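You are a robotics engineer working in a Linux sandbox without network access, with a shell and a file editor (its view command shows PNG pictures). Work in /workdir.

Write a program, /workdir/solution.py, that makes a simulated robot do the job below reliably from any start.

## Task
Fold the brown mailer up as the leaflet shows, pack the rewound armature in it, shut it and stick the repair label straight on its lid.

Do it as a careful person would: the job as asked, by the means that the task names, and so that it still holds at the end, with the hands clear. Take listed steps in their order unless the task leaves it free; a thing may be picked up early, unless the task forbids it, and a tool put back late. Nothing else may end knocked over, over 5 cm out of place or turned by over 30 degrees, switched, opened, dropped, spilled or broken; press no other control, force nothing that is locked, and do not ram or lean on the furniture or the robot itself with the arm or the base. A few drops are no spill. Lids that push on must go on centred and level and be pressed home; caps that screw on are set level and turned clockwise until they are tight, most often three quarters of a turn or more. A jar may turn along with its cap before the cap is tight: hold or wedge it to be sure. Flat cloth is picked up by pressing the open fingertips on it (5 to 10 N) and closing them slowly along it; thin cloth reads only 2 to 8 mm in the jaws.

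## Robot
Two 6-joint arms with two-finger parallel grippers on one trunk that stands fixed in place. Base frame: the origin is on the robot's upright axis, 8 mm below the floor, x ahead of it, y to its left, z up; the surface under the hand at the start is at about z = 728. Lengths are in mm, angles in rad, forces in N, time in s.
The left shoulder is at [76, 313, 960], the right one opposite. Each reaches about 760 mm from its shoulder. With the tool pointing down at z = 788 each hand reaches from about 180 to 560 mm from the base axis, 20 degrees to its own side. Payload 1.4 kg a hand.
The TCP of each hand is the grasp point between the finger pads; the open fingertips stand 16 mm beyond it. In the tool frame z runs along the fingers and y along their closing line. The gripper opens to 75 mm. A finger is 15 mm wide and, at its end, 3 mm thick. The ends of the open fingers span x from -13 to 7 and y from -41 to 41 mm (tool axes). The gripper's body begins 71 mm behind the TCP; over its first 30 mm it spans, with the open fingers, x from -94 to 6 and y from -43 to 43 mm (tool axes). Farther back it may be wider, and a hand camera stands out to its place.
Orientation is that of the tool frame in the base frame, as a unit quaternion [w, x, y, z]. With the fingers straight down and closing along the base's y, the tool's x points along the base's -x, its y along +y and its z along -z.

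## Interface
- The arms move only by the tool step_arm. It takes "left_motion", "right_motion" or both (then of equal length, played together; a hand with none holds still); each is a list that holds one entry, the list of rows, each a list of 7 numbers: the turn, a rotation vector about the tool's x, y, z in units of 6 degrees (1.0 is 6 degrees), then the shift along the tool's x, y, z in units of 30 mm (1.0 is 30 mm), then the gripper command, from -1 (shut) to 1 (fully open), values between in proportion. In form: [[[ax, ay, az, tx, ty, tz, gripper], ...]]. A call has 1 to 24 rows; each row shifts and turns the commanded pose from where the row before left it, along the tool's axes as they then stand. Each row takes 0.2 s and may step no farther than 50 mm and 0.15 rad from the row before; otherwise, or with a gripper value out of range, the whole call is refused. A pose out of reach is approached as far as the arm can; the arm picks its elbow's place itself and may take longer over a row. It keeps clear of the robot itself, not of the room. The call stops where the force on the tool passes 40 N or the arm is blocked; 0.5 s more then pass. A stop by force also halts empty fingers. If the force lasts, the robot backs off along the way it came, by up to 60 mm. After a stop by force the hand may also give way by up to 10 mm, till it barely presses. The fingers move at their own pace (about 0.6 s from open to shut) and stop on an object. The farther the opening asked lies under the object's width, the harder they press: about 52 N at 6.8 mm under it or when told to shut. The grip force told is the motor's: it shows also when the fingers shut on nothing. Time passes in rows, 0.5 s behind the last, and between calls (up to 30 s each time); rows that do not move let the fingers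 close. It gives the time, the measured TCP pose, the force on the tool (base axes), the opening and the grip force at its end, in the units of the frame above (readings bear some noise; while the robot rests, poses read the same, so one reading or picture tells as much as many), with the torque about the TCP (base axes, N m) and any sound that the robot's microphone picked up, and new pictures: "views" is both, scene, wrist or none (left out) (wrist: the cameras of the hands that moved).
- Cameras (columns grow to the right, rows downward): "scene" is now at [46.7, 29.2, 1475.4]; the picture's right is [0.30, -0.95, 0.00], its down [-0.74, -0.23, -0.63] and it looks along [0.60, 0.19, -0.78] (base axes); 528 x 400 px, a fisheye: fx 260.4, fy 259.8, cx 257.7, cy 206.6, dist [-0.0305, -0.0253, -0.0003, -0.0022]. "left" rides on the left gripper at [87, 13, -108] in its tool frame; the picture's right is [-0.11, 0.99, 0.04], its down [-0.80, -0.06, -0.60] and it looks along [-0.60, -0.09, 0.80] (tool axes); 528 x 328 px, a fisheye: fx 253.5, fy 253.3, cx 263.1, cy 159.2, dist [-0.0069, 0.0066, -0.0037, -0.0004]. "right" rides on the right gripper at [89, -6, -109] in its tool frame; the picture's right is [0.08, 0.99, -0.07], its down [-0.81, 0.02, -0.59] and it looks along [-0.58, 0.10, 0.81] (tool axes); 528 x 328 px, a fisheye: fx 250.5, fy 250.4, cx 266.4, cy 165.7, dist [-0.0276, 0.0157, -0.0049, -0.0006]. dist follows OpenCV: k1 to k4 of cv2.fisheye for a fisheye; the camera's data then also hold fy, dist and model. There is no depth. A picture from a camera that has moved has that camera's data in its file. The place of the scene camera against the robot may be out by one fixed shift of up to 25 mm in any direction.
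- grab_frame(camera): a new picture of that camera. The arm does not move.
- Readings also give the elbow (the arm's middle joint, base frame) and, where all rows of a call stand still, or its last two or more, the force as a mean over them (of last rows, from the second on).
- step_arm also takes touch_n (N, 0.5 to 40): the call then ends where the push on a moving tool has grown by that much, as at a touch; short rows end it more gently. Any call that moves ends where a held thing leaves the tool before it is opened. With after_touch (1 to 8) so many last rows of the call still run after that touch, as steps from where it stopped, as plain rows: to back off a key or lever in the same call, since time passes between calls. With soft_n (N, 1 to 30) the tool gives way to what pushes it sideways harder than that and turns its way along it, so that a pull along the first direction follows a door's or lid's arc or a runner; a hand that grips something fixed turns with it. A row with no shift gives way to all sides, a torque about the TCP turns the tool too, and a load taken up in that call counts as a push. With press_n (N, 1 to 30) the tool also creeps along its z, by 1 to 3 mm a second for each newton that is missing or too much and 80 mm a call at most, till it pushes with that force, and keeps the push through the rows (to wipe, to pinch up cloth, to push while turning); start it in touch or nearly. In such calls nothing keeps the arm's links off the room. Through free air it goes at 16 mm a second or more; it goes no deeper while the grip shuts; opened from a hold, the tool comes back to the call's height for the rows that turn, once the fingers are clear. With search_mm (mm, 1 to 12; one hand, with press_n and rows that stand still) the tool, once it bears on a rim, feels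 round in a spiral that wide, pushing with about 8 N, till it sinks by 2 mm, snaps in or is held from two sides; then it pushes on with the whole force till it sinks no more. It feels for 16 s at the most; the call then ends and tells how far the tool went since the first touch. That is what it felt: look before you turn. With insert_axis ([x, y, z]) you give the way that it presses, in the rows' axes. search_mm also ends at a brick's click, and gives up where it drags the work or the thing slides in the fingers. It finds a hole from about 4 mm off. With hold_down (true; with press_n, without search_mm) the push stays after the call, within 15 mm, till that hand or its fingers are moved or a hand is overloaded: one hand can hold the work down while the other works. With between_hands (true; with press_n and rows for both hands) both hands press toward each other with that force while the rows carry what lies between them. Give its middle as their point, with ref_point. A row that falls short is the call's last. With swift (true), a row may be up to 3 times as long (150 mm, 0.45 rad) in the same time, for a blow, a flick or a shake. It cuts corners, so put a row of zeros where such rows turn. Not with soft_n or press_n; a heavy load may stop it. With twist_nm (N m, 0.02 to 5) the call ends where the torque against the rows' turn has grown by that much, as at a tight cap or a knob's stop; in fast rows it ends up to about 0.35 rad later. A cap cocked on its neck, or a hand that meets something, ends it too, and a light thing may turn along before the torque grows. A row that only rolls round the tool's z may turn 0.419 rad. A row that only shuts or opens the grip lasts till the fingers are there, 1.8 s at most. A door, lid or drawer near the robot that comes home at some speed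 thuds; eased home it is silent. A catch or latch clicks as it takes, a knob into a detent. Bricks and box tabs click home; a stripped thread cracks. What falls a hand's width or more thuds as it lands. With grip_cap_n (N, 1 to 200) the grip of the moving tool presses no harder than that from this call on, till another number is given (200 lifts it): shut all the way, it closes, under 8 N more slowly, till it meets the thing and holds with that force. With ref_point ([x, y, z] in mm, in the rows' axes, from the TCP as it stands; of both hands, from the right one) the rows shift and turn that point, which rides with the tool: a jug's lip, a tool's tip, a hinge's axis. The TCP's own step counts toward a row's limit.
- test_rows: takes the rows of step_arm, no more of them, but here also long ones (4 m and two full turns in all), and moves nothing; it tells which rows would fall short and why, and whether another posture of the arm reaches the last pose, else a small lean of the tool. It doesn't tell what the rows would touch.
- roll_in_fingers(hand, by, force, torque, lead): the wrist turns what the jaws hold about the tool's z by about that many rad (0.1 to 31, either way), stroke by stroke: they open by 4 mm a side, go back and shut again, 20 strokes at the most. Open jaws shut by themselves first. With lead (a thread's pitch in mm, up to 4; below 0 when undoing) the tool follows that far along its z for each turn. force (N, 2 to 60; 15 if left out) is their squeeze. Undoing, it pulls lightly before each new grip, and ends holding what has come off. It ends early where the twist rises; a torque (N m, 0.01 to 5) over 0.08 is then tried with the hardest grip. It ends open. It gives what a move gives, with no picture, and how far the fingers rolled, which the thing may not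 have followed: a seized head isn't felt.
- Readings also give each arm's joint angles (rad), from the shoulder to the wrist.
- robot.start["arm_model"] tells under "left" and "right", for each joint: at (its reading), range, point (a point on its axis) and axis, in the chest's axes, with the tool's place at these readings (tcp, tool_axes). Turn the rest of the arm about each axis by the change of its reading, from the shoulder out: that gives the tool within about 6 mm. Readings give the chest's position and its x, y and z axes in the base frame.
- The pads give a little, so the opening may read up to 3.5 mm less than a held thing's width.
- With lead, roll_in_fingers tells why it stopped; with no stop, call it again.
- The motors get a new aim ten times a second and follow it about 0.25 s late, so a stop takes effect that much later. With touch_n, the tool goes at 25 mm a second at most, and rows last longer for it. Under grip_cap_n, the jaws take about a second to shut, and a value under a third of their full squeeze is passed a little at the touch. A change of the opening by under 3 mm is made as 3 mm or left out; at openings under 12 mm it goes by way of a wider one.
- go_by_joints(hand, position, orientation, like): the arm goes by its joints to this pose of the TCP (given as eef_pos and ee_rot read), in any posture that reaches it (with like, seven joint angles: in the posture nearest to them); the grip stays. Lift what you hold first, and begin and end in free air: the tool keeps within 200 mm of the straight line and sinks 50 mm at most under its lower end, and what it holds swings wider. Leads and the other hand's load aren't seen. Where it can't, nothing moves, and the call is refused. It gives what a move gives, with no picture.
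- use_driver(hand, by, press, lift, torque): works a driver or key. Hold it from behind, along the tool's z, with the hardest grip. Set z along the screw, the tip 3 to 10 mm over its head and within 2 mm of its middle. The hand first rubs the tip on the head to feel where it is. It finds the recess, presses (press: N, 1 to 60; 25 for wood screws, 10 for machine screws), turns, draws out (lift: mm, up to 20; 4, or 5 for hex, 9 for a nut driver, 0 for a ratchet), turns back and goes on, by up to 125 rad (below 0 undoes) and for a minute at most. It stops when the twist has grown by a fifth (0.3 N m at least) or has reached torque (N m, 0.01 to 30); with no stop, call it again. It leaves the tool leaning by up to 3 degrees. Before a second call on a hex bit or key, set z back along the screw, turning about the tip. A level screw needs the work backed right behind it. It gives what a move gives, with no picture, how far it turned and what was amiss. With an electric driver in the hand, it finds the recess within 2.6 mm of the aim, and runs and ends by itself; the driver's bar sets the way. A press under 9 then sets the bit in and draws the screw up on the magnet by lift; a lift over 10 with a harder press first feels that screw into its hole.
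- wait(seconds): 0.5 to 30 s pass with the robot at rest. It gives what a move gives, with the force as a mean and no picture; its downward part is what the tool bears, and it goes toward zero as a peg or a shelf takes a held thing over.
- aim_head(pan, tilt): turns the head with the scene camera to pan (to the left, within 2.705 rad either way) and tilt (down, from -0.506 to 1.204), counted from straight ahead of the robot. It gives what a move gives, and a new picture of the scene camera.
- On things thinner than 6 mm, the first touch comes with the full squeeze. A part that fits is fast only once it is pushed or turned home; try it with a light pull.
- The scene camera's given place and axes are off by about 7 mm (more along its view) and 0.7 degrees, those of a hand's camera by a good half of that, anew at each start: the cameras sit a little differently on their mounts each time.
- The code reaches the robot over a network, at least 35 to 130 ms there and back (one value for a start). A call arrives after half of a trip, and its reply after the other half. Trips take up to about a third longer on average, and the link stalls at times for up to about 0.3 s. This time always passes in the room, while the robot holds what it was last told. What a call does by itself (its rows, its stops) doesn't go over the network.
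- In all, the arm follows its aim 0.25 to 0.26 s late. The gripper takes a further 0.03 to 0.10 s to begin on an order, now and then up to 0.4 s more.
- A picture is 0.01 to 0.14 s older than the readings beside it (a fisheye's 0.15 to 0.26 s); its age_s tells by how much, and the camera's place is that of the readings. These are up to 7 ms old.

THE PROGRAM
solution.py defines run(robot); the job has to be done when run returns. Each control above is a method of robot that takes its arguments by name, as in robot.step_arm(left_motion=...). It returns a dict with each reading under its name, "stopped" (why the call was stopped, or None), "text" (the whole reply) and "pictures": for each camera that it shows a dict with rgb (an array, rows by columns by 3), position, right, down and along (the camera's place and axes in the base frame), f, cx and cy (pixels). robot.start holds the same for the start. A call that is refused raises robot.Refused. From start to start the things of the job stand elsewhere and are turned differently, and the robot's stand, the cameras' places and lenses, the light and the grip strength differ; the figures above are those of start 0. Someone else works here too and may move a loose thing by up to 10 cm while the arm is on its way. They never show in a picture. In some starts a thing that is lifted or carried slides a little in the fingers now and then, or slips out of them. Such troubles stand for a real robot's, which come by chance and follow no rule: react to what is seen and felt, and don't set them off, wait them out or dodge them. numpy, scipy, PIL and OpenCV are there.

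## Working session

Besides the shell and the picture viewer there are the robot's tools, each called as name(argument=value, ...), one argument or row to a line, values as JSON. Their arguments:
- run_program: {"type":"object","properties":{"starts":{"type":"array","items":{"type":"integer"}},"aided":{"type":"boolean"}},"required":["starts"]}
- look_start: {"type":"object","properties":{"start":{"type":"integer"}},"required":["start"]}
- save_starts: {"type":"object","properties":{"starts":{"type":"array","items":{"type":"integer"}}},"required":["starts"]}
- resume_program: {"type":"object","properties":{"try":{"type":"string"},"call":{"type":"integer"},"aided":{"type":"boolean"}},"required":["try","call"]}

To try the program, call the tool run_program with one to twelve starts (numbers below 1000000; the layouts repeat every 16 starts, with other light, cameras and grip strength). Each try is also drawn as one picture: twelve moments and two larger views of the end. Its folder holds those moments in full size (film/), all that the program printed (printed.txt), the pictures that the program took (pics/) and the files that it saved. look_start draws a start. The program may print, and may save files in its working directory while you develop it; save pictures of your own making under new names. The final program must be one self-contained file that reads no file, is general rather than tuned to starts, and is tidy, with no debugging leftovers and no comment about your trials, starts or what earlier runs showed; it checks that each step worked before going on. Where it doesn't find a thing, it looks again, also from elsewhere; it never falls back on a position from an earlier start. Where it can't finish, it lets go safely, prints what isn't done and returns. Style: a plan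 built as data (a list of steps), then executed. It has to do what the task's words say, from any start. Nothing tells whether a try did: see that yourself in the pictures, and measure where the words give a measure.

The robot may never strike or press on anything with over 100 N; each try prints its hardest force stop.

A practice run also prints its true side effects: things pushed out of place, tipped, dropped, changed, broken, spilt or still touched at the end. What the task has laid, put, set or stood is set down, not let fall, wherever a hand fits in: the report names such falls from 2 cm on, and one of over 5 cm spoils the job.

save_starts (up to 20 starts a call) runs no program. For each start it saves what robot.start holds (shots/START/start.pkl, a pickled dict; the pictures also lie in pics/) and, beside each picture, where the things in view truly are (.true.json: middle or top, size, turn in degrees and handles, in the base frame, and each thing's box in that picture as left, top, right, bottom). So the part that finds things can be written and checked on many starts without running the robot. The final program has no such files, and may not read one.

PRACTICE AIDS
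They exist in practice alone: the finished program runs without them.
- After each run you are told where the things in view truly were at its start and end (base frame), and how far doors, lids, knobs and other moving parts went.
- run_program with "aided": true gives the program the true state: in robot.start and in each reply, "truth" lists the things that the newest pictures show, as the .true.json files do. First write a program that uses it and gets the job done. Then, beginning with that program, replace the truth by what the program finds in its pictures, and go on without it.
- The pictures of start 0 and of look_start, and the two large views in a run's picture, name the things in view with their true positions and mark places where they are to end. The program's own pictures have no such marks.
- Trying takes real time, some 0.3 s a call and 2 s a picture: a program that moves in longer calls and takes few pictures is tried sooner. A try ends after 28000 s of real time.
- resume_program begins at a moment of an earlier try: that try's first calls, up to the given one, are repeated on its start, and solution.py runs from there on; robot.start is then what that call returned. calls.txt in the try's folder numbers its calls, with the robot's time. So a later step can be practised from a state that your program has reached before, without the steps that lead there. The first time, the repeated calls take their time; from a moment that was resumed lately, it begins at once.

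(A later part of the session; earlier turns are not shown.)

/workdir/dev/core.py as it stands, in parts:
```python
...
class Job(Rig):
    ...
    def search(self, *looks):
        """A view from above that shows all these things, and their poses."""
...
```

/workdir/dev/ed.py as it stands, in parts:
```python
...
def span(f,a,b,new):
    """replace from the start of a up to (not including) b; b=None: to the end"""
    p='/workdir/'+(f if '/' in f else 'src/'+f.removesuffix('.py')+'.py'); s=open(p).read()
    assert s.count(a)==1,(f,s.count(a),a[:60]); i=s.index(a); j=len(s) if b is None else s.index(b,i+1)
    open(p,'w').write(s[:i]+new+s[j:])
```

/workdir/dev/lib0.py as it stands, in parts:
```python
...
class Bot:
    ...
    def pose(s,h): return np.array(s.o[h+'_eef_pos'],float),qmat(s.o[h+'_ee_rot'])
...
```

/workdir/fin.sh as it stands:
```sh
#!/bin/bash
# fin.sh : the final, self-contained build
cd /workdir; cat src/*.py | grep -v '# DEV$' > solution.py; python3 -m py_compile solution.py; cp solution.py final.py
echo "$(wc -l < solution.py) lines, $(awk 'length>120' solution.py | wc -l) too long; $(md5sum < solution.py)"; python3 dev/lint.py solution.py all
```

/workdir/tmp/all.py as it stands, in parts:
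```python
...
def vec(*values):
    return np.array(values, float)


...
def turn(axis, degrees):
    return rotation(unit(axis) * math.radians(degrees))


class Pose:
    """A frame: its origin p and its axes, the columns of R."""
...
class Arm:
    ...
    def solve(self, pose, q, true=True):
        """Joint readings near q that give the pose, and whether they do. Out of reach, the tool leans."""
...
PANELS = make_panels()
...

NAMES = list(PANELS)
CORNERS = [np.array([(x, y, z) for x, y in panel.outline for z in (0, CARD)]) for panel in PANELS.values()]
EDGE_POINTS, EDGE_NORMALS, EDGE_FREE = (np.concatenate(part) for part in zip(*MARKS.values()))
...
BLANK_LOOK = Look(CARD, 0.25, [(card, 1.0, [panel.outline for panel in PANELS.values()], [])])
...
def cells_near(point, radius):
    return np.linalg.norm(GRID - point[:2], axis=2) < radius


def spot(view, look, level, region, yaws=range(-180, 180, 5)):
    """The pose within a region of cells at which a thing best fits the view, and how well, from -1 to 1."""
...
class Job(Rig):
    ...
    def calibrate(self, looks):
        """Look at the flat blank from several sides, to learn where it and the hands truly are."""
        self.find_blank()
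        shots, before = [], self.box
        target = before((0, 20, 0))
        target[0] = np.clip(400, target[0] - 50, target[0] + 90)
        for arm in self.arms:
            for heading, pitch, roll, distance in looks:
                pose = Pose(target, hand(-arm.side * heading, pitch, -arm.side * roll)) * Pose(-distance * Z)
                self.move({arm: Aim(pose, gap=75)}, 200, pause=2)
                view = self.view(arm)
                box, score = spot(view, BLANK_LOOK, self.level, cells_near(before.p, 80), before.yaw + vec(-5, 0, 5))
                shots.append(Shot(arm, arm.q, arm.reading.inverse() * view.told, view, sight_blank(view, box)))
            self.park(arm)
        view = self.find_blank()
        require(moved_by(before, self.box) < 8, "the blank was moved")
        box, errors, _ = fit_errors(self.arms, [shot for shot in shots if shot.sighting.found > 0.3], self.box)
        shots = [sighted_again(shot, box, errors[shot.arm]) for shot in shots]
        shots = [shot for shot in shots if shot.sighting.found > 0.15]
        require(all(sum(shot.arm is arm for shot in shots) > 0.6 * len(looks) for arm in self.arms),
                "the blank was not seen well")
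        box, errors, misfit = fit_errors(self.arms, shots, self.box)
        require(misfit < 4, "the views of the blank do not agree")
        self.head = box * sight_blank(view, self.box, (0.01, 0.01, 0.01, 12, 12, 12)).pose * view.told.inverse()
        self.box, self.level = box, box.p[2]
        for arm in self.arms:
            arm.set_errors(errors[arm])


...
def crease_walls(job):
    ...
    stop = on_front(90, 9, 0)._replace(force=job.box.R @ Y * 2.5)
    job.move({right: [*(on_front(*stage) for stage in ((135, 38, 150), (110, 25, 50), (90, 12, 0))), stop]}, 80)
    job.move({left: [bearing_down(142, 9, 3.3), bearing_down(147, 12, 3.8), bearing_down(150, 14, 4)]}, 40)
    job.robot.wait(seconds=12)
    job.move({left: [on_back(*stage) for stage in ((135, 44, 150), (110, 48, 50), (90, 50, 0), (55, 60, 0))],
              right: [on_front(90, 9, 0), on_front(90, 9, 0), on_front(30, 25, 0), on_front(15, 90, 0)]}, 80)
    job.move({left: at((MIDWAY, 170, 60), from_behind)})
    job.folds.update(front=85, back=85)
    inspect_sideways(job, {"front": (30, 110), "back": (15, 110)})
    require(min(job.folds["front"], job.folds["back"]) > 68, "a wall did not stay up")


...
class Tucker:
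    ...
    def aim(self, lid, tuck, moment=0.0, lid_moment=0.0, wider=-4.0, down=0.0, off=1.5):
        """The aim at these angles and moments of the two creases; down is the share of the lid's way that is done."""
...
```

```bash
cd /workdir && cat > dev/mis.py <<'EOF'
# mis.py FROM : fold angles believed wrongly (by step), box errors
import sys,glob,re,collections
D=collections.defaultdict(list); E=collections.defaultdict(list); n=0
for f in sorted(glob.glob('/workdir/runs/*/out.txt')):
    r=f.split('/')[-2]
    if int(r[:3])<int(sys.argv[1]): continue
    n+=1
    for line in open(f):
        m=re.search(r'#\d+ (\d+):',line); k=int(m[1]) if m else -1
        for part in line.split('|'):
            if 'look' not in part: continue
            for a,t,b in re.findall(r'(\w+)=(-?\d+)\((-?\d+)\)',part):
                if abs(int(t)-int(b))>9: D[k,a].append(f'{t}({b})')
            e=re.search(r'err (-?\d+),(-?\d+),(-?\d+)',part)
            if e and (max(abs(int(e[1])),abs(int(e[2])))>4 or abs(int(e[3]))>2): E[k].append(r[9:]+':'+e[0][4:])
print(n,'runs')
for k in sorted(D): print(k,len(D[k]),*D[k][:7])
for k in sorted(E): print(k,*E[k][:10])
EOF
python3 dev/mis.py 125; cat runs/126*/out.txt | grep -v "|" | sort | uniq -c; grep -n "reached" src/b_arm.py; grep -n "on_level" src/*.py dev/*.py | head -5; grep -n "NAMES" dev/*.py | grep -v core.py | head
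```

```text
17 runs
(6, 'F') 1 86(110)
(6, 'Lbe') 7 -10(0) -10(0) -12(0) -12(0) -12(0) -10(0) -11(0)
(6, 'Rbe') 7 -10(0) -10(0) -12(0) -12(0) -12(0) -10(0) -11(0)
(8, 'Lbe') 1 91(105)
(8, 'Lfe') 5 102(86) 102(92) 102(89) 100(90) 102(91)
(8, 'Rbe') 14 -10(0) -10(0) -10(0) -10(0) -12(0) -12(0) -12(0)
(9, 'Lbe') 2 91(105) 91(105)
(9, 'Lfe') 10 102(86) 102(86) 102(92) 102(92) 102(89) 102(89) 100(90)
(9, 'Rbe') 7 92(110) 90(103) 92(104) 89(102) 91(106) 88(108) 93(105)
(10, 'Lbe') 2 91(105) 91(105)
(10, 'Lfe') 10 102(86) 102(86) 102(92) 102(92) 102(89) 102(89) 100(90)
(10, 'Rbe') 7 92(110) 90(103) 92(104) 89(102) 91(106) 88(108) 93(105)
(10, 'Ro') 1 90(100)
(11, 'Lbe') 1 91(105)
(11, 'Lfe') 5 102(86) 102(92) 102(89) 100(90) 102(91)
(11, 'Ro') 2 90(100) 90(100)
(12, 'Ro') 4 90(100) 90(100) 90(100) 90(100)
(13, 'Lw') 2 92(79) 91(80)
(13, 'Ro') 2 90(100) 90(100)
(14, 'Lw') 4 92(79) 92(79) 91(80) 90(80)
(14, 'Ro') 2 90(100) 90(100)
(14, 'Rw') 1 92(81)
(15, 'Lw') 4 92(79) 92(79) 90(80) 90(80)
(15, 'Ro') 2 90(100) 90(100)
(15, 'Rw') 2 92(81) 92(81)
(16, 'Lw') 4 92(79) 92(79) 90(80) 90(80)
(16, 'Ro') 2 90(100) 90(100)
(16, 'Rw') 2 92(81) 92(81)
(16, 'tuck') 12 88(111) 88(113) 88(104) 88(117) 88(111) 88(110) 88(113)
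(17, 'Lw') 1 92(79)
(17, 'tuck') 3 88(108) 88(108) 88(110)
(18, 'Lw') 1 92(79)
(18, 'tuck') 5 88(111) 88(113) 88(108) 88(108) 88(110)
(19, 'Lw') 1 92(79)
(19, 'tuck') 5 88(111) 88(113) 88(108) 88(108) 88(110)
      2 turn the mailer to face the robot: the front wall was missed
166:            q, reached = self.solve(Pose(aim.pose.p, turn(Y, lean) @ aim.pose.R), self.aim_q)
170:        if not reached or lean: unreached(self, aim, q, lean)  # DEV
src/d_vision.py:34:    def on_level(self, pixels, z):
dev/core.py:483:    def on_level(self, pixels, z):
dev/mkset.py:5:NAMES={'front wall':'front','back wall':'back','lid':'lid','tuck flap':'tuck'}
dev/mkset.py:7:    for a,b in (('outer wall','outer'),('wall top','top'),('inner wall','inner'),('front ear','front ear'),('back ear','back ear'),('lid wing','wing')): NAMES[n+' '+a]=(b,s)
dev/mkset.py:19:                if 'now' in t: folds[NAMES[nm[13:]]]=t['now']
dev/mkset.py:29:  for i,o in enumerate(out): print(i,o[0],o[2][:2],o[3],' '.join(str(int(o[4].get(k,0))) for k in NAMES.values()))
```

```bash
cd /workdir && cat dev/events.py; python3 dev/events.py 125; cat src/b_arm.py
```

```text
# events.py FROM: things that jumped while no hand was near
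import sys,glob; sys.path.insert(0,'/workdir/dev')
from geo import log
import numpy as np
for r in sorted(glob.glob('/workdir/runs/[0-9]*')):
    name=r.split('/')[-1]
    if int(name[:3])<int(sys.argv[1]) or not glob.glob(r+'/log.pkl'): continue
    L=log(name); last={}
    for i,(nm,kw,o,tag) in enumerate(L):
        for t in o.get('truth') or []:
            if 'now' in t or 'inside' in t['name']: continue
            c=np.array(t['centre']); p=last.get(t['name']); last[t['name']]=(i,c)
            if p is not None and np.linalg.norm(c-p[1])>12:
                d=min(np.linalg.norm(np.array(L[j][2][h+'_eef_pos'])-q) for j in range(p[0],i+1) for h in('left','right') for q in(c,p[1]) if h+'_eef_pos' in L[j][2])
                if d>(200 if t['name']=='brown mailer' else 70): print(name,p[0],i,t['name'],p[1],c,int(d))
125_start53 435 436 rewound armature [391. -15. 743.] [413. -13. 744.] 124
125_start54 426 427 rewound armature [395.   8. 733.] [410.  13. 734.] 131
126_start49 424 425 rewound armature [410.   6. 745.] [435.   8. 746.] 153
126_start56 438 439 rewound armature [402.  17. 749.] [422.  18. 748.] 134
126_start62 443 444 rewound armature [405. -19. 744.] [427. -18. 743.] 132
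126_start63 435 436 rewound armature [413. 189. 731.] [427. 189. 732.] 143
# ---------------------------------------------------------------- the arms

TIP = vec(0, 0, 16)                                  # the fingertips, from the TCP
WRIST = vec(-44, 0, -200)                            # this and what follows, from the fingertips
FINGER = np.array([(x, y, z) for z, xs, ys in ((3, (-14, 8), (-2, 6)), (-87, (-94, 8), (-2, 34))) for x in xs for y in ys])
HAND_CORNERS = np.array([(x, y, z) for x, half, z in ((6, 43, -87), (-94, 43, -87), (6, 43, -117), (-94, 43, -117),
                                                      (105, 25, -110), (105, 25, -145)) for y in (-half, half)])
HAND_HULL = np.vstack([ZERO, HAND_CORNERS[:4] / 3, HAND_CORNERS[:4] * 2 / 3, HAND_CORNERS])
SPRINGS = vec(80, 80, 80, 10, 10, 10) * 1000         # N mm per rad
STICTION = np.radians([0.15, 0.33, 0.25, 0.23, 0.32, 0.2])
ELBOW_BENT = vec(-9, -9, 0.6, -9, -9, -9)            # a straighter arm is too inexact
LINK_MASSES = vec(1.47, 0.98, 0.47, 0.4, 0.6)
# How far each term of an arm's error is expected to be from nothing.
ERROR_TERMS = {
    "zero": vec(0.01, 0.015, 0.015, 0.06, 0.05, 0.05),
    "sag": vec(0.001, 0.002, 0.002, 0.006, 0.006, 0.006),
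    "play": vec(0.001, 0.001, 0.001, 0.003, 0.003, 0.004),
    "shift": vec(15, 15, 15),
    "stand": vec(0.008, 0.008, 0.004, 3, 3, 3),
    "camera": vec(0.006, 0.006, 0.006, 3, 3, 3),
}

# The robot refuses to bring these balls (x, y, z from the fingertips, radius) onto the edge of its own chest plate.
HAND_BALLS = np.array([(2, 0, -13, 55), (100, 0, -141, 54), (-31, 0, -94, 97), (-50, 0, -250, 90)])
PLATE_X, PLATE_Z = 125.0, (801.0, 848.0)

# Where the fingertips are to be, the force that they are to exert there, their opening, and a torque (N mm).
Aim = namedtuple("Aim", "pose force gap torque", defaults=(ZERO, None, ZERO))


def between(a, b, share):
    return Aim(a.pose.toward(b.pose, share), *(u + share * (v - u) for u, v in zip(a[1:], b[1:])))


def rows_between(a, b, speed):
    twist, force = a.pose.twist_to(b.pose), b.force - a.force
    way = max(norm(twist[3:] + 1.5 * force), 240 * norm(twist[:3]), abs(b.gap - a.gap))
    return max(1, math.ceil(way / (0.2 * speed)), math.ceil(norm(force) / 3))


def subdivided(goals, speed):
    """The aims, row by row, that take the arms through the goals."""
    last, steps = {arm: arm.aim for arm in goals[0]}, []
    for goal in goals:
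        goal = {arm: aim._replace(gap=last[arm].gap) if aim.gap is None else aim for arm, aim in goal.items()}
        count = max(rows_between(last[arm], aim, speed) for arm, aim in goal.items())
        steps += [{arm: between(last[arm], aim, (k + 1) / count) for arm, aim in goal.items()} for k in range(count)]
        last = goal
    return steps


def clear_of_plate(pose):
    x, _, z = pose(HAND_BALLS[:, :3]).T
    return (np.hypot(np.maximum(x - PLATE_X, 0), z - np.clip(z, *PLATE_Z)) > HAND_BALLS[:, 3]).all()


class Arm:
    """Kinematics of one arm, with the errors between its readings and where it truly is."""

    def __init__(self, name, start):
        model = start["arm_model"][name]
        used = [i for i, (low, high) in enumerate(model["range"]) if high > low]
        chest = vec(*start["chest position"])
        self.name, self.used = name, used
        self.side = 1 if name == "left" else -1
        self.rest = vec(*model["at"])[used]
        self.low, self.high = np.array(model["range"])[used].T
        self.points = np.array(model["point"])[used] + chest
        self.axes = np.array([unit(model["axis"][i]) for i in used])
        u, _, v = np.linalg.svd(np.array(model["tool_axes"]).T)
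        self.tool = Pose(model["tcp"] + chest, u @ v) * Pose(TIP)
        self.errors = {key: 0 * spread for key, spread in ERROR_TERMS.items()}
        self.q = self.rest.copy()
        self.read(start)
        self.command = self.reading
        self.aim = Aim(self.pose, ZERO, 75.0)
        self.aim_q = self.q.copy()
        self.lead = np.zeros(6)
        self.trim = np.zeros(6)

    def chain(self, q):
        """Joint points, joint axes and the fingertips' pose by the maker's model."""
        R, t, points, axes = np.eye(3), ZERO, [], []
        for point, axis, angle in zip(self.points, self.axes, q - self.rest):
            points.append(R @ point + t)
            axes.append(R @ axis)
            R = R @ rotation(axis * angle)
            t = points[-1] - R @ point
        return np.array(points), np.array(axes), Pose(t, R) * self.tool

    def jacobian(self, q):
        points, axes, tip = self.chain(q)
        return np.c_[axes, np.cross(axes, tip.p - points)].T

    def posture(self, q):
        """What the errors depend on: gravity's torque on each joint and the joints' rates per shift of the tool."""
        points, axes, tip = self.chain(q)
        middles = np.vstack([(points[1:4] + points[2:5]) / 2, points[5], tip((-40, 0, -96))])
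        moments = np.array([LINK_MASSES[max(j - 1, 0):] @ (middles[max(j - 1, 0):] - points[j]) for j in range(6)])
        torque = 0.00981 * (axes[:, 1] * moments[:, 0] - axes[:, 0] * moments[:, 1])
        return torque, np.linalg.pinv(np.c_[axes, np.cross(axes, tip.p - points)].T)[:, 3:]

    def true_pose(self, q, errors=None, posture=None):
        """Where the fingertips truly are at the joint readings q."""
        e = errors or self.errors
        torque, rates = posture or self.posture(q)
        tip = self.chain(q + e["zero"] + e["sag"] * torque + e["play"] * np.tanh(torque / 0.05))[2]
        # The shift fades where the arm is nearly stretched.
        shift = e["shift"] * min(1.0, 0.1 / (np.abs(rates @ e["shift"]).max() + 1e-9))
        lean = rotation(e["stand"][:3])
        return Pose(self.points[0] + lean @ (tip.p - self.points[0]) + e["stand"][3:] + shift, lean @ tip.R)

    def solve(self, pose, q, true=True):
        """Joint readings near q that give the pose, and whether they do. Out of reach, the tool leans."""
        weights = vec(40, 40, 40, 1, 1, 1)
        low, high = (np.maximum(self.low + 0.04, ELBOW_BENT), self.high - 0.04) if true else (-9.0, 9.0)
        for _ in range(40):
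            twist = (self.true_pose(q) if true else self.chain(q)[2]).twist_to(pose)
            if norm(twist * weights) < 0.005:
                break
            J = self.jacobian(q) * weights[:, None]
            for _ in range(3):
                step = np.linalg.solve(J.T @ J + 4 * np.eye(6), J.T @ (twist * weights))
                J[:, ((q <= low) & (step < 0)) | ((q >= high) & (step > 0))] = 0
            last, q = q, np.clip(q + step * min(1.0, 0.3 / np.abs(step).max()), low, high)
            if np.abs(q - last).max() < 1e-5:
                break
        return q, norm(twist[:3]) < 0.01 and norm(twist[3:]) < 1.0

    def solve_afresh(self, pose):
        """The same, with the hand turned either way."""
        return max((self.solve(pose, vec(0, 0.5, 1.5, 1, 1.57, spin)) for spin in (-1.5, 1.5)), key=lambda found: found[1])

    def read(self, reply):
        w, *xyz = reply[self.name + "_ee_rot"]
        R = rotation(unit(xyz) * 2 * math.atan2(norm(xyz), w))
        self.reading = Pose(reply[self.name + "_eef_pos"], R) * Pose(TIP)
        self.q = self.solve(self.reading, vec(*reply[self.name + "_joint angles"])[self.used], true=False)[0]
        self.gap = reply[self.name + "_grip_width"]
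        self.pose = self.true_pose(self.q)

    def fingers(self):
        return [self.pose((FINGER + Y * self.gap / 2) * (1, side, 1)) for side in (1, -1)]

    def links(self):
        """The corners of boxes around the hand and the links."""
        joints = [*self.chain(self.q)[0][1:], self.pose(-140 * Z)]
        cube = 45 * np.array([(x, y, z) for x in (-1, 1) for y in (-1, 1) for z in (-1, 1)])
        return [np.vstack([self.pose(HAND_CORNERS[:8]), *self.fingers()]),
                *(np.vstack([a + cube, b + cube]) for a, b in zip(joints, joints[1:]))]

    def set_errors(self, errors):
        self.errors = errors
        self.pose = self.true_pose(self.q)
        self.aim = self.aim._replace(pose=self.true_pose(self.aim_q))

    def push(self):
        """The force that the joints' springs put on the fingertips."""
        strain = self.solve(self.command, self.q, true=False)[0] - self.q
        levers = self.jacobian(self.q)[3:].T / SPRINGS[:, None]
        return np.linalg.lstsq(levers, strain, rcond=None)[0]

    def row_to(self, aim):
        """Make aim the arm's aim; gives the row that commands it."""
        for lean in range(0, 40, 2):
            q, reached = self.solve(Pose(aim.pose.p, turn(Y, lean) @ aim.pose.R), self.aim_q)
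            strain = self.jacobian(q).T @ np.r_[aim.torque, aim.force] / SPRINGS
            if clear_of_plate(self.chain(q + strain)[2]):
                break
        if not reached or lean: unreached(self, aim, q, lean)  # DEV
        self.lead = np.clip(self.lead + 2 * (q - self.aim_q), -STICTION, STICTION)
        self.trim = self.trim * math.exp(-norm(q - self.aim_q) / 0.15)
        self.aim, self.aim_q = aim, q
        strained = np.clip(q + self.lead + self.trim + strain, self.low + 0.01, self.high - 0.01)
        step = self.command.inverse() * self.chain(strained)[2]
        step = Pose(TIP) * step * Pose(-TIP)
        spin = rotvec(step.R)
        share = min(1.0, 0.149 / (norm(spin) + 1e-9), 49.5 / (norm(step.p) + 1e-9))
        self.command = self.command * Pose(-TIP) * Pose(share * step.p, rotation(share * spin)) * Pose(TIP)
        return [float(v) for v in (*(share * spin / math.radians(6)), *(share * step.p / 30), aim.gap / 37.5 - 1)]


class Rig:
    """Both arms, moved by aims."""

    def __init__(self, robot):
        self.robot = robot
        self.left, self.right = self.arms = [Arm(name, robot.start) for name in ("left", "right")]
        self.heard = ""

    def take(self, reply):
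        for arm in self.arms:
            arm.read(reply)
        self.heard += reply["text"]
        return reply

    def move(self, aims, speed=150.0, pause=0, **options):
        """Take each arm through its list of aims; the lists are played together."""
        paths = {arm: [path] if isinstance(path, Aim) else list(path) for arm, path in aims.items()}
        steps = subdivided([{arm: path[min(k, len(path) - 1)] for arm, path in paths.items()}
                            for k in range(max(map(len, paths.values())) + pause)], speed)
        stops = 0
        while steps:
            rows = {arm.name + "_motion": [[arm.row_to(step[arm]) for step in steps[:24]]] for arm in steps[0]}
            reply = self.take(self.robot.step_arm(**rows, **options))
            if not reply["stopped"] and "short by" not in reply["text"]:
                steps = steps[24:]
                continue
            stopped(reply)  # DEV
            stops += 1
            kept = {arm: arm.aim for arm in self.arms}
            for arm in self.arms:
                self.jump(arm, arm.pose)
            # A jolt passes, and a flap that springs from the closing jaws is reported like a lost load.
            passing = re.search(r"row (\d+).*(left the tool|passed its limit)", reply["stopped"] or "")
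            if not passing or stops > 2:
                raise Trouble("an arm was stopped on its way")
            steps = subdivided([{**kept, **step} for step in steps[int(passing.group(1)):] or steps[-1:]], 0.7 * speed)

    def grip(self, arm, squeeze):
        """Shut the fingers with that force, and wait until they have come to rest."""
        for _ in range(4):
            before = arm.gap
            self.move({arm: arm.aim._replace(gap=0)}, 400, grip_cap_n=squeeze)
            if arm.gap < CARD or before - arm.gap < 0.5:
                return

    def jump(self, arm, pose):
        """Go a short way by the joints; the command is then known exactly."""
        q, _ = arm.solve(pose, arm.q)
        command = arm.chain(q)[2]
        spin = rotvec(command.R)
        quaternion = [math.cos(norm(spin) / 2), *(unit(spin) * math.sin(norm(spin) / 2))]
        like = np.zeros(7)
        like[arm.used] = q
        self.take(self.robot.go_by_joints(hand=arm.name, position=command(-TIP).tolist(),
                                          orientation=[float(v) for v in quaternion], like=like.tolist()))
        arm.command, arm.aim_q, arm.aim = command, q, Aim(pose, ZERO, arm.aim.gap)
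        arm.lead, arm.trim = np.zeros(6), np.zeros(6)

    def settle(self, *arms, within=0.8, tries=4):
        """In free air, trim the commands until the fingertips are at their aims."""
        for _ in range(tries):
            off = [arm for arm in arms if norm(arm.pose.p - arm.aim.pose.p) > within]
            if not off:
                return
            for arm in off:
                arm.trim = np.clip(arm.trim + 0.7 * (arm.aim_q - arm.q), -0.03, 0.03)
            self.move({arm: arm.aim for arm in off})


def hand(heading, pitch=0.0, roll=0.0):
    """Axes of a hand that points down. Its camera looks toward heading; pitch swings the fingertips
    forward, roll swings them to the left."""
    return turn(Z, heading) @ turn(X, roll) @ turn(Y, -pitch) @ np.diag([-1.0, 1.0, -1.0])
```

```bash
cd /workdir && cat src/k_pack.py; sed -n 25,45p src/d_vision.py
```

```text
# ---------------------------------------------------------------- the armature

DEPTH = 7.0                                          # of the fingertips below the axis of the held armature
PLAY = 12.5                                          # between its ends and the side walls
TRAY = np.array([[(x, y, CARD + CORE) for x in range(-55, 56)] for y in range(-25, 31)])
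ARMATURE_PARTS = [np.array([(x, radius * cos(angle), CORE + radius * sin(angle)) for x in ends
                            for angle in range(0, 360, 30)])
                  for *ends, radius in [(-77, 77, 4), (-57, 66, 6.5), (-41, 37, 14), (-30, 25, 17.5), (37, 61, 11)]]


def fit_armature(views, guess):
    """The pose of the lying armature that explains the views best; it may lie either way round."""
    close_ups = [CloseUp(view, guess(CORE * Z), not_bench) for view in views]

    def score(x):
        pose = flat_pose(x[0], x[1], guess.p[2], x[2])
        return sum(view.weight * view.outline_score([pose(part) for part in ARMATURE_PARTS]) for view in close_ups)

    starts = [vec(*guess.p[:2], guess.yaw + flip) for flip in (0, 180)]
    x, y, yaw = max((climb(score, start, start - 10, start + 10, vec(2, 2, 2)) for start in starts), key=score)
    return flat_pose(x, y, guess.p[2], yaw)


def armature_grip(arm, armature):
    """The pose of the fingertips around the core of the lying armature."""
    core, axis = armature(CORE * Z), armature.R[:, 0]
    lean = reaching(arm, core, hand(bearing(core - arm.points[0]) - 10 * arm.side))
    closing = unit(np.cross(lean[:, 2], axis * np.sign(axis @ lean[:, 0])))
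    return Pose(core, np.c_[np.cross(closing, lean[:, 2]), closing, lean[:, 2]]) * Pose(DEPTH * Z)


def find_armature(job):
    """Find the armature from close by; gives the arm that then hovers near it."""
    for _ in range(4):
        arm = job.left if job.armature.p[1] > 0 else job.right
        job.travel({arm: Aim(armature_grip(arm, job.armature) * Pose((-5, 0, -135)), gap=75)})
        view = job.view(arm)
        pose, score = spot(view, ARMATURE_LOOK, job.level, cells_near(job.armature.p, 160))
        note("armature", pose.p, pose.yaw, f"{score:.2f}")  # DEV
        if score > (0.5 if norm(pose.p - job.armature.p) < 40 else 0.66):
            expected, job.armature = job.armature, fit_armature([view], pose)
            if norm(job.armature.p - expected.p) < 25:
                return arm
        else:
            job.armature = job.search(ARMATURE_LOOK)[1]
    raise Trouble("the armature was not found")


def pick_armature(job):
    arm = find_armature(job)
    grip = armature_grip(arm, job.armature)
    job.move({arm: [Aim(grip * Pose(-70 * Z), gap=64), Aim(grip * Pose(-35 * Z))]})
    job.settle(arm, within=1.5)
    sunk = max(0, job.level + 2 + 35 * abs(grip.R[2, 1]) - grip.p[2])     # a leaning hand closes as it goes down
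    job.move({arm: [Aim(grip * Pose(sunk / grip.R[2, 2] * Z)), Aim(grip, gap=38)]}, 45)
    job.grip(arm, 200)
    require(holds_armature(arm), "the armature was missed")
    return arm, grip


def holds_armature(arm):
    return 24 < arm.gap < 44


def set_armature_aside(job, place):
    arm, grip = pick_armature(job)
    held = grip.inverse()(job.armature(CORE * Z))
    axis = grip.R.T @ job.armature.R[:, 0]

    def carrying(point, yaw):
        """The hand keeps its slant along the armature, and leans only about the armature's axis."""
        turned = turn(Z, yaw - job.armature.yaw) @ grip.R
        wanted = reaching(arm, point, hand(0))[:, 2]
        axes = max((turn(turned @ axis, roll) @ turned for roll in range(-60, 61, 3)), key=lambda R: R[:, 2] @ wanted)
        return Pose(point + CORE * Z, axes) * Pose(-held)

    end = max((carrying(place.p, place.yaw + flip) for flip in (0, 180)),
              key=lambda pose: -pose.R[:, 0] @ (place.p - arm.points[0]))
    way = [grip.toward(end, share) for share in np.linspace(0, 1, 5)]
    job.move({arm: [Aim(Pose(20 * Z) * pose, 4 * Z) for pose in way]}, 100)
    require(holds_armature(arm), "the armature slipped out")
    job.move({arm: [Aim(Pose(3 * Z) * end, 4 * Z), Aim(end)]}, 50)
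    job.move({arm: [Aim(end, gap=60), Aim(end * Pose(-70 * Z))]}, 80)
    job.armature = place
    job.park(arm)


def is_packed(job):
    """Whether copper and steel show in the open mailer: they differ far more in warmth than card does."""
    views = [job.view(arm) for arm in (None, *job.arms)]
    job.fit(views, {"lid": (-15, 15)})
    spreads = [np.ptp(np.percentile(view.sample(view.project(job.box(TRAY)), view.tints[0]), (2, 98))) for view in views]
    note("packed", np.array(spreads))  # DEV
    return np.median(spreads) > 0.8


def pack(job):
    """Lower the armature into the mailer, clear of the places at both ends where the lid's wings come down."""
    make_ready(job, {})
    if is_packed(job):
        return
    job.park(*job.arms)
    arm, grip = pick_armature(job)
    at, width = End(job, RIGHT).at, arm.gap
    axis = grip.R.T @ job.armature.R[:, 0]
    axes = hand(0 if arm is job.left else 180, math.degrees(math.atan(-axis[2] / axis[0])), 16 * arm.side)

    def holding(x, y, z, weight=4.0, gap=None):
        return at(vec(x, y, z) + DEPTH * axes[:, 2], axes, weight * Z, gap)

    x, y, _ = job.box.inverse()(grip.p)
    wide = -arm.side * max(abs(x), 280)                          # of the lid's wing, if the hand has to pass that
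    around = [holding(wide, y, 40), holding(-280 * arm.side, -25, 40)] if y > 0 else []
    job.move({arm: [Aim(Pose(20 * Z) * grip, 4 * Z), *around, holding(-225 * arm.side, -25, 40)]}, 100)
    other = End(job, arm.side)
    job.move({other.arm: waiting(other)}, 200)
    job.look([other.arm], {})
    job.park(other.arm)
    require(holds_armature(arm), "the armature slipped out")
    job.move({arm: [holding(-200 * arm.side, -25, 95), holding(0, -20, 95), holding(0, 2, 88)]}, 100)
    require(holds_armature(arm), "the armature slipped out")
    job.settle(arm, within=1.2)
    job.move({arm: [holding(0, 6, 30), holding(PLAY + 12, 6, 30)]}, 60)
    reached = job.box.inverse()(arm.pose(-DEPTH * Z))
    note("nudged", reached)  # DEV
    job.box = job.box * Pose((reached[0] - PLAY) * X)            # the shaft has pushed it along
    job.move({arm: holding(0, 6, 30)}, 60)
    job.settle(arm, within=1.2, tries=2)
    job.move({arm: [holding(0, 6, 23), holding(0, 6, 20, 0)]}, 60)
    note("down", job.box.inverse()(arm.pose(-DEPTH * Z)))  # DEV
    job.move({arm: holding(0, 6, 21, 0, width + 8)}, 60)
    job.move({arm: [holding(0, -4, 60, 0), holding(0, -25, 110, 0), holding(-190 * arm.side, -40, 150, 0)]})
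    stand_by(job)
    require(is_packed(job), "the armature is not in the mailer")
    t = job.robot.truth["rewound armature"]; note("ARM", true_box(job.robot.truth).inverse()(t["centre"]), t["yaw"] - job.box.yaw, t["tilt"])  # DEV


        return self.middle + self.focus * local[..., :2] * (radius / across)[..., None]

    def rays(self, pixels):
        flat = (np.asarray(pixels, float) - self.middle) / self.focus
        angle = radius = np.linalg.norm(flat, axis=-1, keepdims=True) + 1e-9
        for _ in range(12):
            angle = radius / np.polyval(self.lens, np.minimum(angle, 1.3) ** 2)
        return np.concatenate([flat * np.sin(angle) / radius, np.cos(angle)], axis=-1) @ self.pose.R.T

    def on_level(self, pixels, z):
        rays = self.rays(pixels)
        return self.pose.p + rays * (z - self.pose.p[2]) / rays[..., 2:]

    def sample(self, pixels, image=None):
        pixels = np.asarray(pixels, np.float32)
        return cv2.remap(self.smooth if image is None else image, pixels[..., 0], pixels[..., 1], cv2.INTER_LINEAR)

    def bench_tints(self):
        """The usual tints of the greenest pixels, which show the bench."""
        warm, red, light = self.tints
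        green = np.where(light > np.log(35), np.minimum(-red, warm - red + 0.1), -1)
```

```bash
cd /workdir && cat > tmp/e.py <<'EOF'
import sys; sys.path.insert(0,'dev'); from ed import *
sub('i_walls','{"front": (30, 110), "back": (15, 110)}','{"front": (30, 93), "back": (15, 100)}')
sub('e_track','NAMES = list(PANELS)\n','')
span('d_vision','    def on_level','    def sample')
sub('g_job','box, score = spot(view, BLANK_LOOK, self.level, cells_near(before.p, 80), before.yaw + vec(-5, 0, 5))','box = spot(view, BLANK_LOOK, self.level, cells_near(before.p, 80), before.yaw + vec(-5, 0, 5))[0]')
sub('b_arm','q, reached = self.solve(Pose(aim.pose.p, turn(Y, lean) @ aim.pose.R), self.aim_q)','q, _ = self.solve(Pose(aim.pose.p, turn(Y, lean) @ aim.pose.R), self.aim_q)')
sub('b_arm','if not reached or lean:','if not _ or lean:')
EOF
python3 tmp/e.py; grep -n "STANDING\|\.rays(" src/*.py; ./fin.sh; cat src/h_place.py
```

```text
src/d_vision.py:35:        rays = self.rays(pixels)
src/i_walls.py:5:STANDING = {"front": (55, 110), "back": (55, 110)}
src/j_sides.py:75:    make_ready(job, {**STANDING, **ears})
src/j_sides.py:83:    inspect(job, {**STANDING, **ears})
src/j_sides.py:162:    make_ready(job, STANDING)
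src/j_sides.py:180:    inspect(job, {**STANDING, ("outer", side): (20, 95)})
2146 lines, 8 too long; efb1e9223cc4d96318a00a4d8bb1ab9c  -
unused reached in row_to
unused score in calibrate
unused global on_level
# ---------------------------------------------------------------- making room

MIDDLE = vec(0, 22, 0)                               # of the flat blank, which lies within 232 of it
RING = [(245 * cos(angle), 22 + 245 * sin(angle)) for angle in range(0, 360, 5)]


def dots(x0, x1, y0, y1):
    return [(x, y) for x in np.linspace(x0, x1, 15) for y in np.linspace(y0, y1, 15)]


# The long walls are folded with the lid to the robot's left, all else with the lid away from it. For each:
# the handiest pose, the room needed among things that stand, and the room needed among things that lie.
Station = namedtuple("Station", "x y yaw room low_room")
SIDEWAYS = Station(352, -45, -14, RING + dots(-90, 130, -290, -100), RING + dots(-40, 90, 240, 295))
FACING = Station(395, 10, -84, dots(-325, 325, -95, 95) + dots(-290, 290, 95, 130) + dots(-200, 200, 130, 170),
                 dots(-285, 285, -90, 110))


def best_place(job, station):
    """The pose nearest to the station's own that has room."""
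    def cost(pose):
        short = min(15, job.bench.least(job.bench.clearance, laid(pose, station.room)))
        loose = min(75, job.bench.least(job.bench.support, pose.p))
        return norm((pose.p[:2] - station[:2]) * (5, 1)) - 40 * short - 10 * loose

    return min((flat_pose(station.x + dx, station.y + dy, job.level, station.yaw)
                for dx in range(-30, 41, 10) for dy in range(-150, 211, 10)), key=cost)


def wake(job):
    for arm in job.arms:
        job.jump(arm, Pose(arm.pose.p + 5 * Z, arm.pose.R))
    job.survey()


def learn_roughly(job):
    job.calibrate(FEW_SHOTS)


def learn_exactly(job):
    job.calibrate(MANY_SHOTS)
    job.facing.p[2] = job.level


def clear_way(job):
    """Choose where to fold, and set the armature aside if it lies there."""
    job.survey()
    job.sideways, job.facing = best_place(job, SIDEWAYS), best_place(job, FACING)
    note("places", job.sideways.p, job.facing.p)  # DEV
    sweep = np.vstack([job.box(BLANK_POINTS), laid(job.sideways, SIDEWAYS.low_room)])
    used = job.bench.cover([cv2.convexHull(np.float32(points[:, :2]))[:, 0]
                            for points in (sweep, laid(job.facing, FACING.low_room))])
    room = depth_within(~used)
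    axis = [(x, 0) for x in range(-80, 81, 20)]
    if job.bench.least(room, laid(job.armature, axis)) > CORE:
        return
    room = np.minimum.reduce([room, job.bench.clearance, job.bench.support])

    def cost(pose):
        free = min(45, job.bench.least(room, laid(pose, axis)))
        return norm(pose.p - job.armature.p) + abs(pose.p[0] - 370) + 0.5 * abs(wrap(pose.yaw - 90, 180)) - 50 * free

    aside = min((flat_pose(x, y, job.level, yaw) for x in range(290, 520, 20) for y in range(-560, 561, 20)
                 for yaw in (-45, 0, 45, 90)), key=cost)
    note("aside", aside.p, aside.yaw, job.bench.least(room, laid(aside, axis)))  # DEV
    set_armature_aside(job, aside)


# Notches in the blank's outline: a fingertip's place, the bearing of the way out, and by how much
# the finger's push may stray from the way in.
Notch = namedtuple("Notch", "point out play")
NOTCHES = [Notch(vec(side * x, y, 0) - MIDDLE, vec(side * cos(out), sin(out), 0), play)
           for x, y, out, play in ((143, -55, -45, 45), (143, 55, 45, 45), (91, 193, 36, 36), (0, -100, -90, 40))
           for side in ((1, -1) if x else (1,))]


def sliding(job, arm, points):
    """The poses of a hand on a way along the bench, turned so that it keeps clear, and by how much it does."""
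    choices = []
    for heading in (15, -25, 55, 90):
        axes = hand(-arm.side * heading)
        poses = [Pose(point + 3 * axes[:, 0], reaching(arm, point, axes)) for point in points]
        choices.append((poses, job.bench.room_for(poses)))
        if choices[-1][1] > 35:
            break
    return max(choices, key=lambda choice: choice[1])


def plan_slide(job, goal):
    """The ways of both hands' fingertips, as rows of pairs of points, that bring the blank nearest to goal.
    The first and the last pair are clear of the blank."""
    start = job.box * Pose(MIDDLE)
    twist = start.twist_to(goal * Pose(MIDDLE))
    if norm(twist[3:]) > 50:                                     # there is room to turn it only at the goal
        twist[:3] = 0

    def hold(notch, other):
        onward = start.inverse()(start.nudged(0.01 * twist)(notch.point)) - notch.point
        push = unit(unit(other.point - notch.point) + 0.47 * unit(onward))
        return notch.play - abs(wrap(bearing(-push) - bearing(notch.out)))

    def way_with(pair, share):
        poses = [start.nudged(part * twist) for part in (0, *np.linspace(0, share, 9), share)]
        return np.array([pose([notch.point + off * notch.out for notch in pair])
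                         for pose, off in zip(poses, (20, *[0] * 9, 12))])

    def merit(way, worth):
        room = min(sliding(job, arm, way[:, k])[1] for k, arm in enumerate(job.arms))
        # A finger may leave the bench, but not come onto it over its edge.
        first, later = (job.bench.least(job.bench.support, np.vstack(part)) for part in (way[:2], way))
        margins = (5 * (first - 10), 0.2 * later, 3 * (room - 20), way[1, :, 0].min() - 235, way[..., 0].min() - 208,
                   535 - np.linalg.norm((way[1:-1] - [arm.points[0] for arm in job.arms])[..., :2], axis=2).max(),
                   (way[:, 0, 1] - way[:, 1, 1]).min() - 220)
        return worth + np.minimum(margins, 0).sum() + 0.01 * min(margins)

    holds = [((a, b), min(hold(a, b), hold(b, a), 10)) for a in NOTCHES for b in NOTCHES if a is not b]
    choices = [(way_with(pair, share), 0.5 * held + 30 * share)
               for pair, held in holds if held > -28 for share in np.linspace(0.15, 1, 18)]
    return max(choices, key=lambda choice: merit(*choice))[0]


def slide_blank(job, goal):
    """Set the shut fingertips on the bench in two opposite notches of the blank, and carry it along between them."""
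    way = plan_slide(job, goal)
    ways = {arm: sliding(job, arm, way[:, k])[0] for k, arm in enumerate(job.arms)}

    def carrying(arm, k):
        before, pose, after = (ways[arm][n] for n in np.clip((k - 1, k, k + 1), 1, len(way) - 2))
        return Aim(pose, 3.2 * unit(after.p - before.p) + 2.5 * unit((way[k].mean(axis=0) - pose.p) * (1, 1, 0)) - 4 * Z)

    job.travel({arm: Aim(Pose(25 * Z) * ways[arm][0], gap=0) for arm in job.arms})
    for arm, rise in job.touch_down({arm: Aim(ways[arm][0]) for arm in job.arms}, 4).items():
        ways[arm] = [Pose(rise * Z) * pose for pose in ways[arm]]
    job.move({arm: [Aim(ways[arm][1], 3 * unit(ways[arm][1].p - ways[arm][0].p) - 4 * Z),
                    *(carrying(arm, k) for k in range(1, len(way) - 1))] for arm in job.arms}, 70)
    line = unit(way[-2, 0] - way[-2, 1])
    slid(job, way)  # DEV
    for _ in range(3):                                           # friction holds the soft wrists back
        lags = np.array([(arm.aim.pose.p - arm.pose.p) * (1, 1, 0) for arm in job.arms])
        lags -= np.outer((lags - lags.mean(axis=0)) @ line, line)
        if max(map(norm, lags)) < 6:
            break
        job.move({arm: arm.aim._replace(force=arm.aim.force + lag / max(10, norm(lag) / 1.8))
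                  for arm, lag in zip(job.arms, lags)})
    slid(job)  # DEV
    job.move({arm: [Aim(ways[arm][-1]), Aim(Pose(25 * Z) * ways[arm][-1])] for arm in job.arms}, 70)
    job.park(*job.arms)


def turn_sideways(job):
    for tolerance in range(10, 32, 2):
        job.find_blank()
        slid_report(job)  # DEV
        if moved_by(job.box, job.sideways) < tolerance:
            return
        slide_blank(job, job.sideways)
    raise Trouble("the blank could not be slid into place")

Traceback (most recent call last):
  File "/workdir/tmp/e.py", line 4, in <module>
    span('d_vision','    def on_level','    def sample')
    ~~~~^^^^^^^^^^^^^^^^^^^^^^^^^^^^^^^^^^^^^^^^^^^^^^^^
TypeError: span() missing 1 required positional argument: 'new'
```

```bash
cd /workdir && cat src/j_sides.py
```

```text
# ---------------------------------------------------------------- the ears and side walls

def ends(job, side):
    return End(job, side), End(job, -side)


def waiting(end):
    """Beside the mailer, clear of it and with a view of it."""
    return end.at((195, 10, 150), hand(180, 35), gap=75)


def stand_by(job):
    job.move({end.arm: waiting(end) for end in ends(job, RIGHT)}, 200)


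def inspect(job, ranges):
    stand_by(job)
    job.look(job.arms, ranges)


def make_ready(job, ranges):
    """Look at the open mailer, and slide it back to its place if it has strayed."""
    inspect(job, ranges)
    if moved_by(job.box, job.facing) > 50:
        slide_mailer(job, job.facing)
        inspect(job, ranges)


ON_FLOOR = hand(180, 35, -10)


def hold_floor(job, end):
    job.move({end.arm: end.at((100, -15, 100), ON_FLOOR, gap=0)})
    press_down(job, end.arm, end.at, 15, 0, ON_FLOOR, 16)


def leave_floor(job, end):
    job.move({end.arm: [end.at((15, 0, 4), ON_FLOOR), end.at((20, -8, 95), ON_FLOOR), waiting(end)._replace(gap=0)]})


def push_ear(job, end, wall):
    """The shut fingertips sweep an ear round, low down so that its wall stays up."""
    back, height = (1 if wall == "back" else -1), 14.0
    axes = hand(90, 20 + 5 * back, 48)
    crease = vec(EAR_X, back * (BACK_Y + height * cos(job.folds[wall])), height)

    def behind(angle, moment, radius=31.0):
        swing = turn(Z, -back * angle)
        return end.at(crease + swing @ vec(radius, 7 * back, 0), axes, swing @ Y * -back * moment / radius, 0)

    way = [(175, 20 * back, 85), (158, 62 * back + 10, 28)]
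    job.move({end.arm: [*(end.at(point, axes, gap=0) for point in way), behind(-30, 0, 58)]})
    job.move({end.arm: [behind(*stage) for stage in ((-45, 0), (-20, 0), (10, 50), (25, 60), (45, 30), (70, 40),
                                                     (95, 55), (120, 68), (135, 75), (150, 85))]}, 70)
    job.robot.wait(seconds=7)
    peek(job, "ear")  # DEV
    job.move({end.arm: [*(behind(*stage) for stage in ((130, 40), (110, 20), (90, 0), (70, 0))),
                        end.at((135, 0, 25), axes), end.at((160, -10, 90), axes)]}, 100)


def straighten_front(job, end):
    """Pushing on its ears leaves the front wall leaning out; a nudge sets it up again."""
    def outside(angle, x=65.0, z=42.0, force=0.0):
        frame = swung("front", angle - 90)
        return end.at(frame((x, FRONT_Y - 6, z)), frame.R @ hand(180, 40), force * Y, 0)

    job.move({end.arm: [outside(80, 120, 92), outside(58, z=67), outside(58)]})
    job.move({end.arm: outside(95, force=2.5)}, 80)
    job.move({end.arm: [outside(75), outside(80, 120, 92), waiting(end)]})


def fold_ears(job, side):
    near, far = ends(job, side)
    ears = {("front ear", side): (-15, 120), ("back ear", side): (-15, 120)}
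    make_ready(job, {**STANDING, **ears})
    hold_floor(job, far)
    for wall in ("front", "back"):
        if job.folds[wall + " ear", side] < 40:
            push_ear(job, near, wall)
    straighten_front(job, near)
    leave_floor(job, far)
    job.folds.update(dict.fromkeys(ears, 90))
    inspect(job, {**STANDING, **ears})
    require(all(job.folds[ear] > 40 for ear in ears), "an ear did not stay in")


def holding_back(end, angle=91.0, force=ZERO, gap=0.0, off=0.0, tilt=Pose()):
    """A hand's aim on the foot of the lid, with the back wall at that angle."""
    pose = tilt * swung("back", angle - 90) * Pose((68, BACK_Y, 80), hand(180, 52)) * Pose(-off * Z)
    return end.at(pose.p, pose.R, force, gap)


def grip_back(job, end):
    angle = job.folds["back"]
    job.move({end.arm: [holding_back(end, angle, gap=55, off=off) for off in (125, 100)]})
    job.settle(end.arm, within=1.5)
    job.move({end.arm: holding_back(end, angle, gap=55)}, 100)
    job.grip(end.arm, 40)
    require(holds_card(end.arm), "the lid was missed")
    job.move({end.arm: [holding_back(end, (angle + 91) / 2, -3 * Z), holding_back(end, force=vec(0, -1, -10))]}, 80)


def release_back(job, end):
    job.move({end.arm: holding_back(end, 88)})
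    job.move({end.arm: holding_back(end, 86, gap=45)}, grip_cap_n=200)
    job.move({end.arm: holding_back(end, 86, gap=45, off=115)})


def rolling(end, outer, curl, radius, roll, gap, force, inward=0.0):
    """The inner finger's aim on the inner wall, radius from its crease, with the outer wall at that angle and the
    rest curled by that much. Without a gap, the other finger stays just outside the outer wall."""
    frame = panel_poses({("outer", RIGHT): outer, ("top", RIGHT): curl / 2, ("inner", RIGHT): curl / 2})["inner", RIGHT]
    off_lid = np.interp(curl, (10, 40, 112, 135, 158), (0, 11, 12, 10, 4))       # the hand has to pass the lid's wing
    point = frame((INNER_X + radius, -off_lid, np.interp(curl, (0, 90), (-3, 0))))
    axes = hand(90, np.interp(outer, (30, 80), (5, 32)), roll)
    gap = (100.5 - point[0]) / cos(roll) if gap is None else gap
    push = frame.R @ Z * force * (Z if curl > 100 else 1) - inward * X
    return end.at(point - axes[:, 1] * gap / 2, axes, push, gap)


# The finger starts close to the inner wall's crease, so that the crease before it gives way first.
ROLL = [(35, 10, 47, 33, 0, 0.5), (50, 8, 42, 35, 0, 0.6), (65, 8, 34, 38, 20, 0.7), (78, 8, 24, 41, 50, 0.9),
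        (90, 10, 17, 41, 60, 2), (90, 30, 17, 41, 60, 6), (90, 50, 19, 41, 50, 4), (90, 70, 23, 41, None, 3),
        (90, 92, 30, 32, None, 2.5), (90, 112, 40, 22, None, 2.5), (90, 135, 45, 15, None, 2.5),
        (90, 158, 48, 4, None, 2.5)]


def latch_side(job, near, far):
    """Squeeze the rolled wall, draw its inner half down until the tab clicks into its slot, and press it home."""
    arm, holder, astride, on_top = near.arm, far.arm, hand(90, 32, -2), hand(90, 25)

    def around(x, z, gap, force=ZERO):
        return near.at((x, 0, z), astride, force, gap)

    job.heard = ""
    for push in (6, 7, 8, 8):
        job.move({arm: around(93, 19, 22, -2 * Z)}, 100)
        job.grip(arm, 20)
        job.move({arm: around(96, 20, 0, push * X), holder: holding_back(far, force=vec(0.8 * push, -1, -12))}, 100)
        job.move({arm: around(98, 20, 16, push * X)}, 100, grip_cap_n=200)
        peek(job, "open")  # DEV
        job.move({arm: around(98, 10, 16, vec(push, 0, -1 - push))}, 30)
        peek(job, "drawn")  # DEV
        job.move({arm: [around(96, 12, 16), around(95, 14, 26)], holder: holding_back(far, force=vec(0, -1, -8))}, 100)
        if "click" in job.heard:
            break
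    job.move({arm: around(95, 75, 30)}, 100)
    job.move({arm: near.at((92, -8, 78), on_top)})
    for x in (91.5, 88):                                         # the fingertips may slide off the wall's sloping top
        job.move({arm: near.at((x, -8, 75), on_top, gap=0)})
        job.settle(arm, within=1.5)
        job.move({arm: [near.at((x, -8, 63), on_top, -14 * Z), near.at((x, -8, 66), on_top)]}, 50)
        peek(job, f"top{near.tips()[0]:.0f}")  # DEV
        if near.tips()[0] < 94:
            break
    job.move({arm: Aim(arm.aim.pose * Pose(-40 * Z))})


def roll_side(job, side):
    near, far = ends(job, side)
    arm, holder, scooping = near.arm, far.arm, hand(90, 5, 30)
    make_ready(job, STANDING)
    grip_back(job, far)
    tilt = Pose(5 * Z) * hinge((OUTER_X, 0, 0), Y, 3) * hinge((0, BACK_Y, 0), X, -8)
    job.move({holder: holding_back(far, tilt=tilt), arm: near.at((240, -5, 90), scooping, gap=0)})
    peek(job, "tilt")  # DEV
    job.move({arm: near.at((240, -5, 15), scooping)}, 100)
    job.move({arm: [near.at((x, -5, 3), scooping) for x in (238, 215)]}, 40)
    job.move({arm: [rolling(near, outer, curl, 50, 33, 0, 1, 1.5) for outer, curl in ((8, 8), (15, 14), (25, 16))],
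              holder: [holding_back(far, force=-6 * Z), holding_back(far, force=vec(-1, -1, -12))]}, 70)
    peek(job, "scooped")  # DEV
    push_against(job, arm, [rolling(near, *stage) for stage in ROLL],
                 holder, holding_back(far, force=vec(0, -1, -12)), 0.7, 70)
    peek(job, "rolled")  # DEV
    job.robot.wait(seconds=6)
    latch_side(job, near, far)
    note("click" in job.heard)  # DEV
    release_back(job, far)
    job.folds.update({(part, side): 90 for part in ("outer", "top", "inner", "front ear", "back ear")})
    inspect(job, {**STANDING, ("outer", side): (20, 95)})
    require(job.folds["outer", side] > 80, "the side wall did not lock")
```

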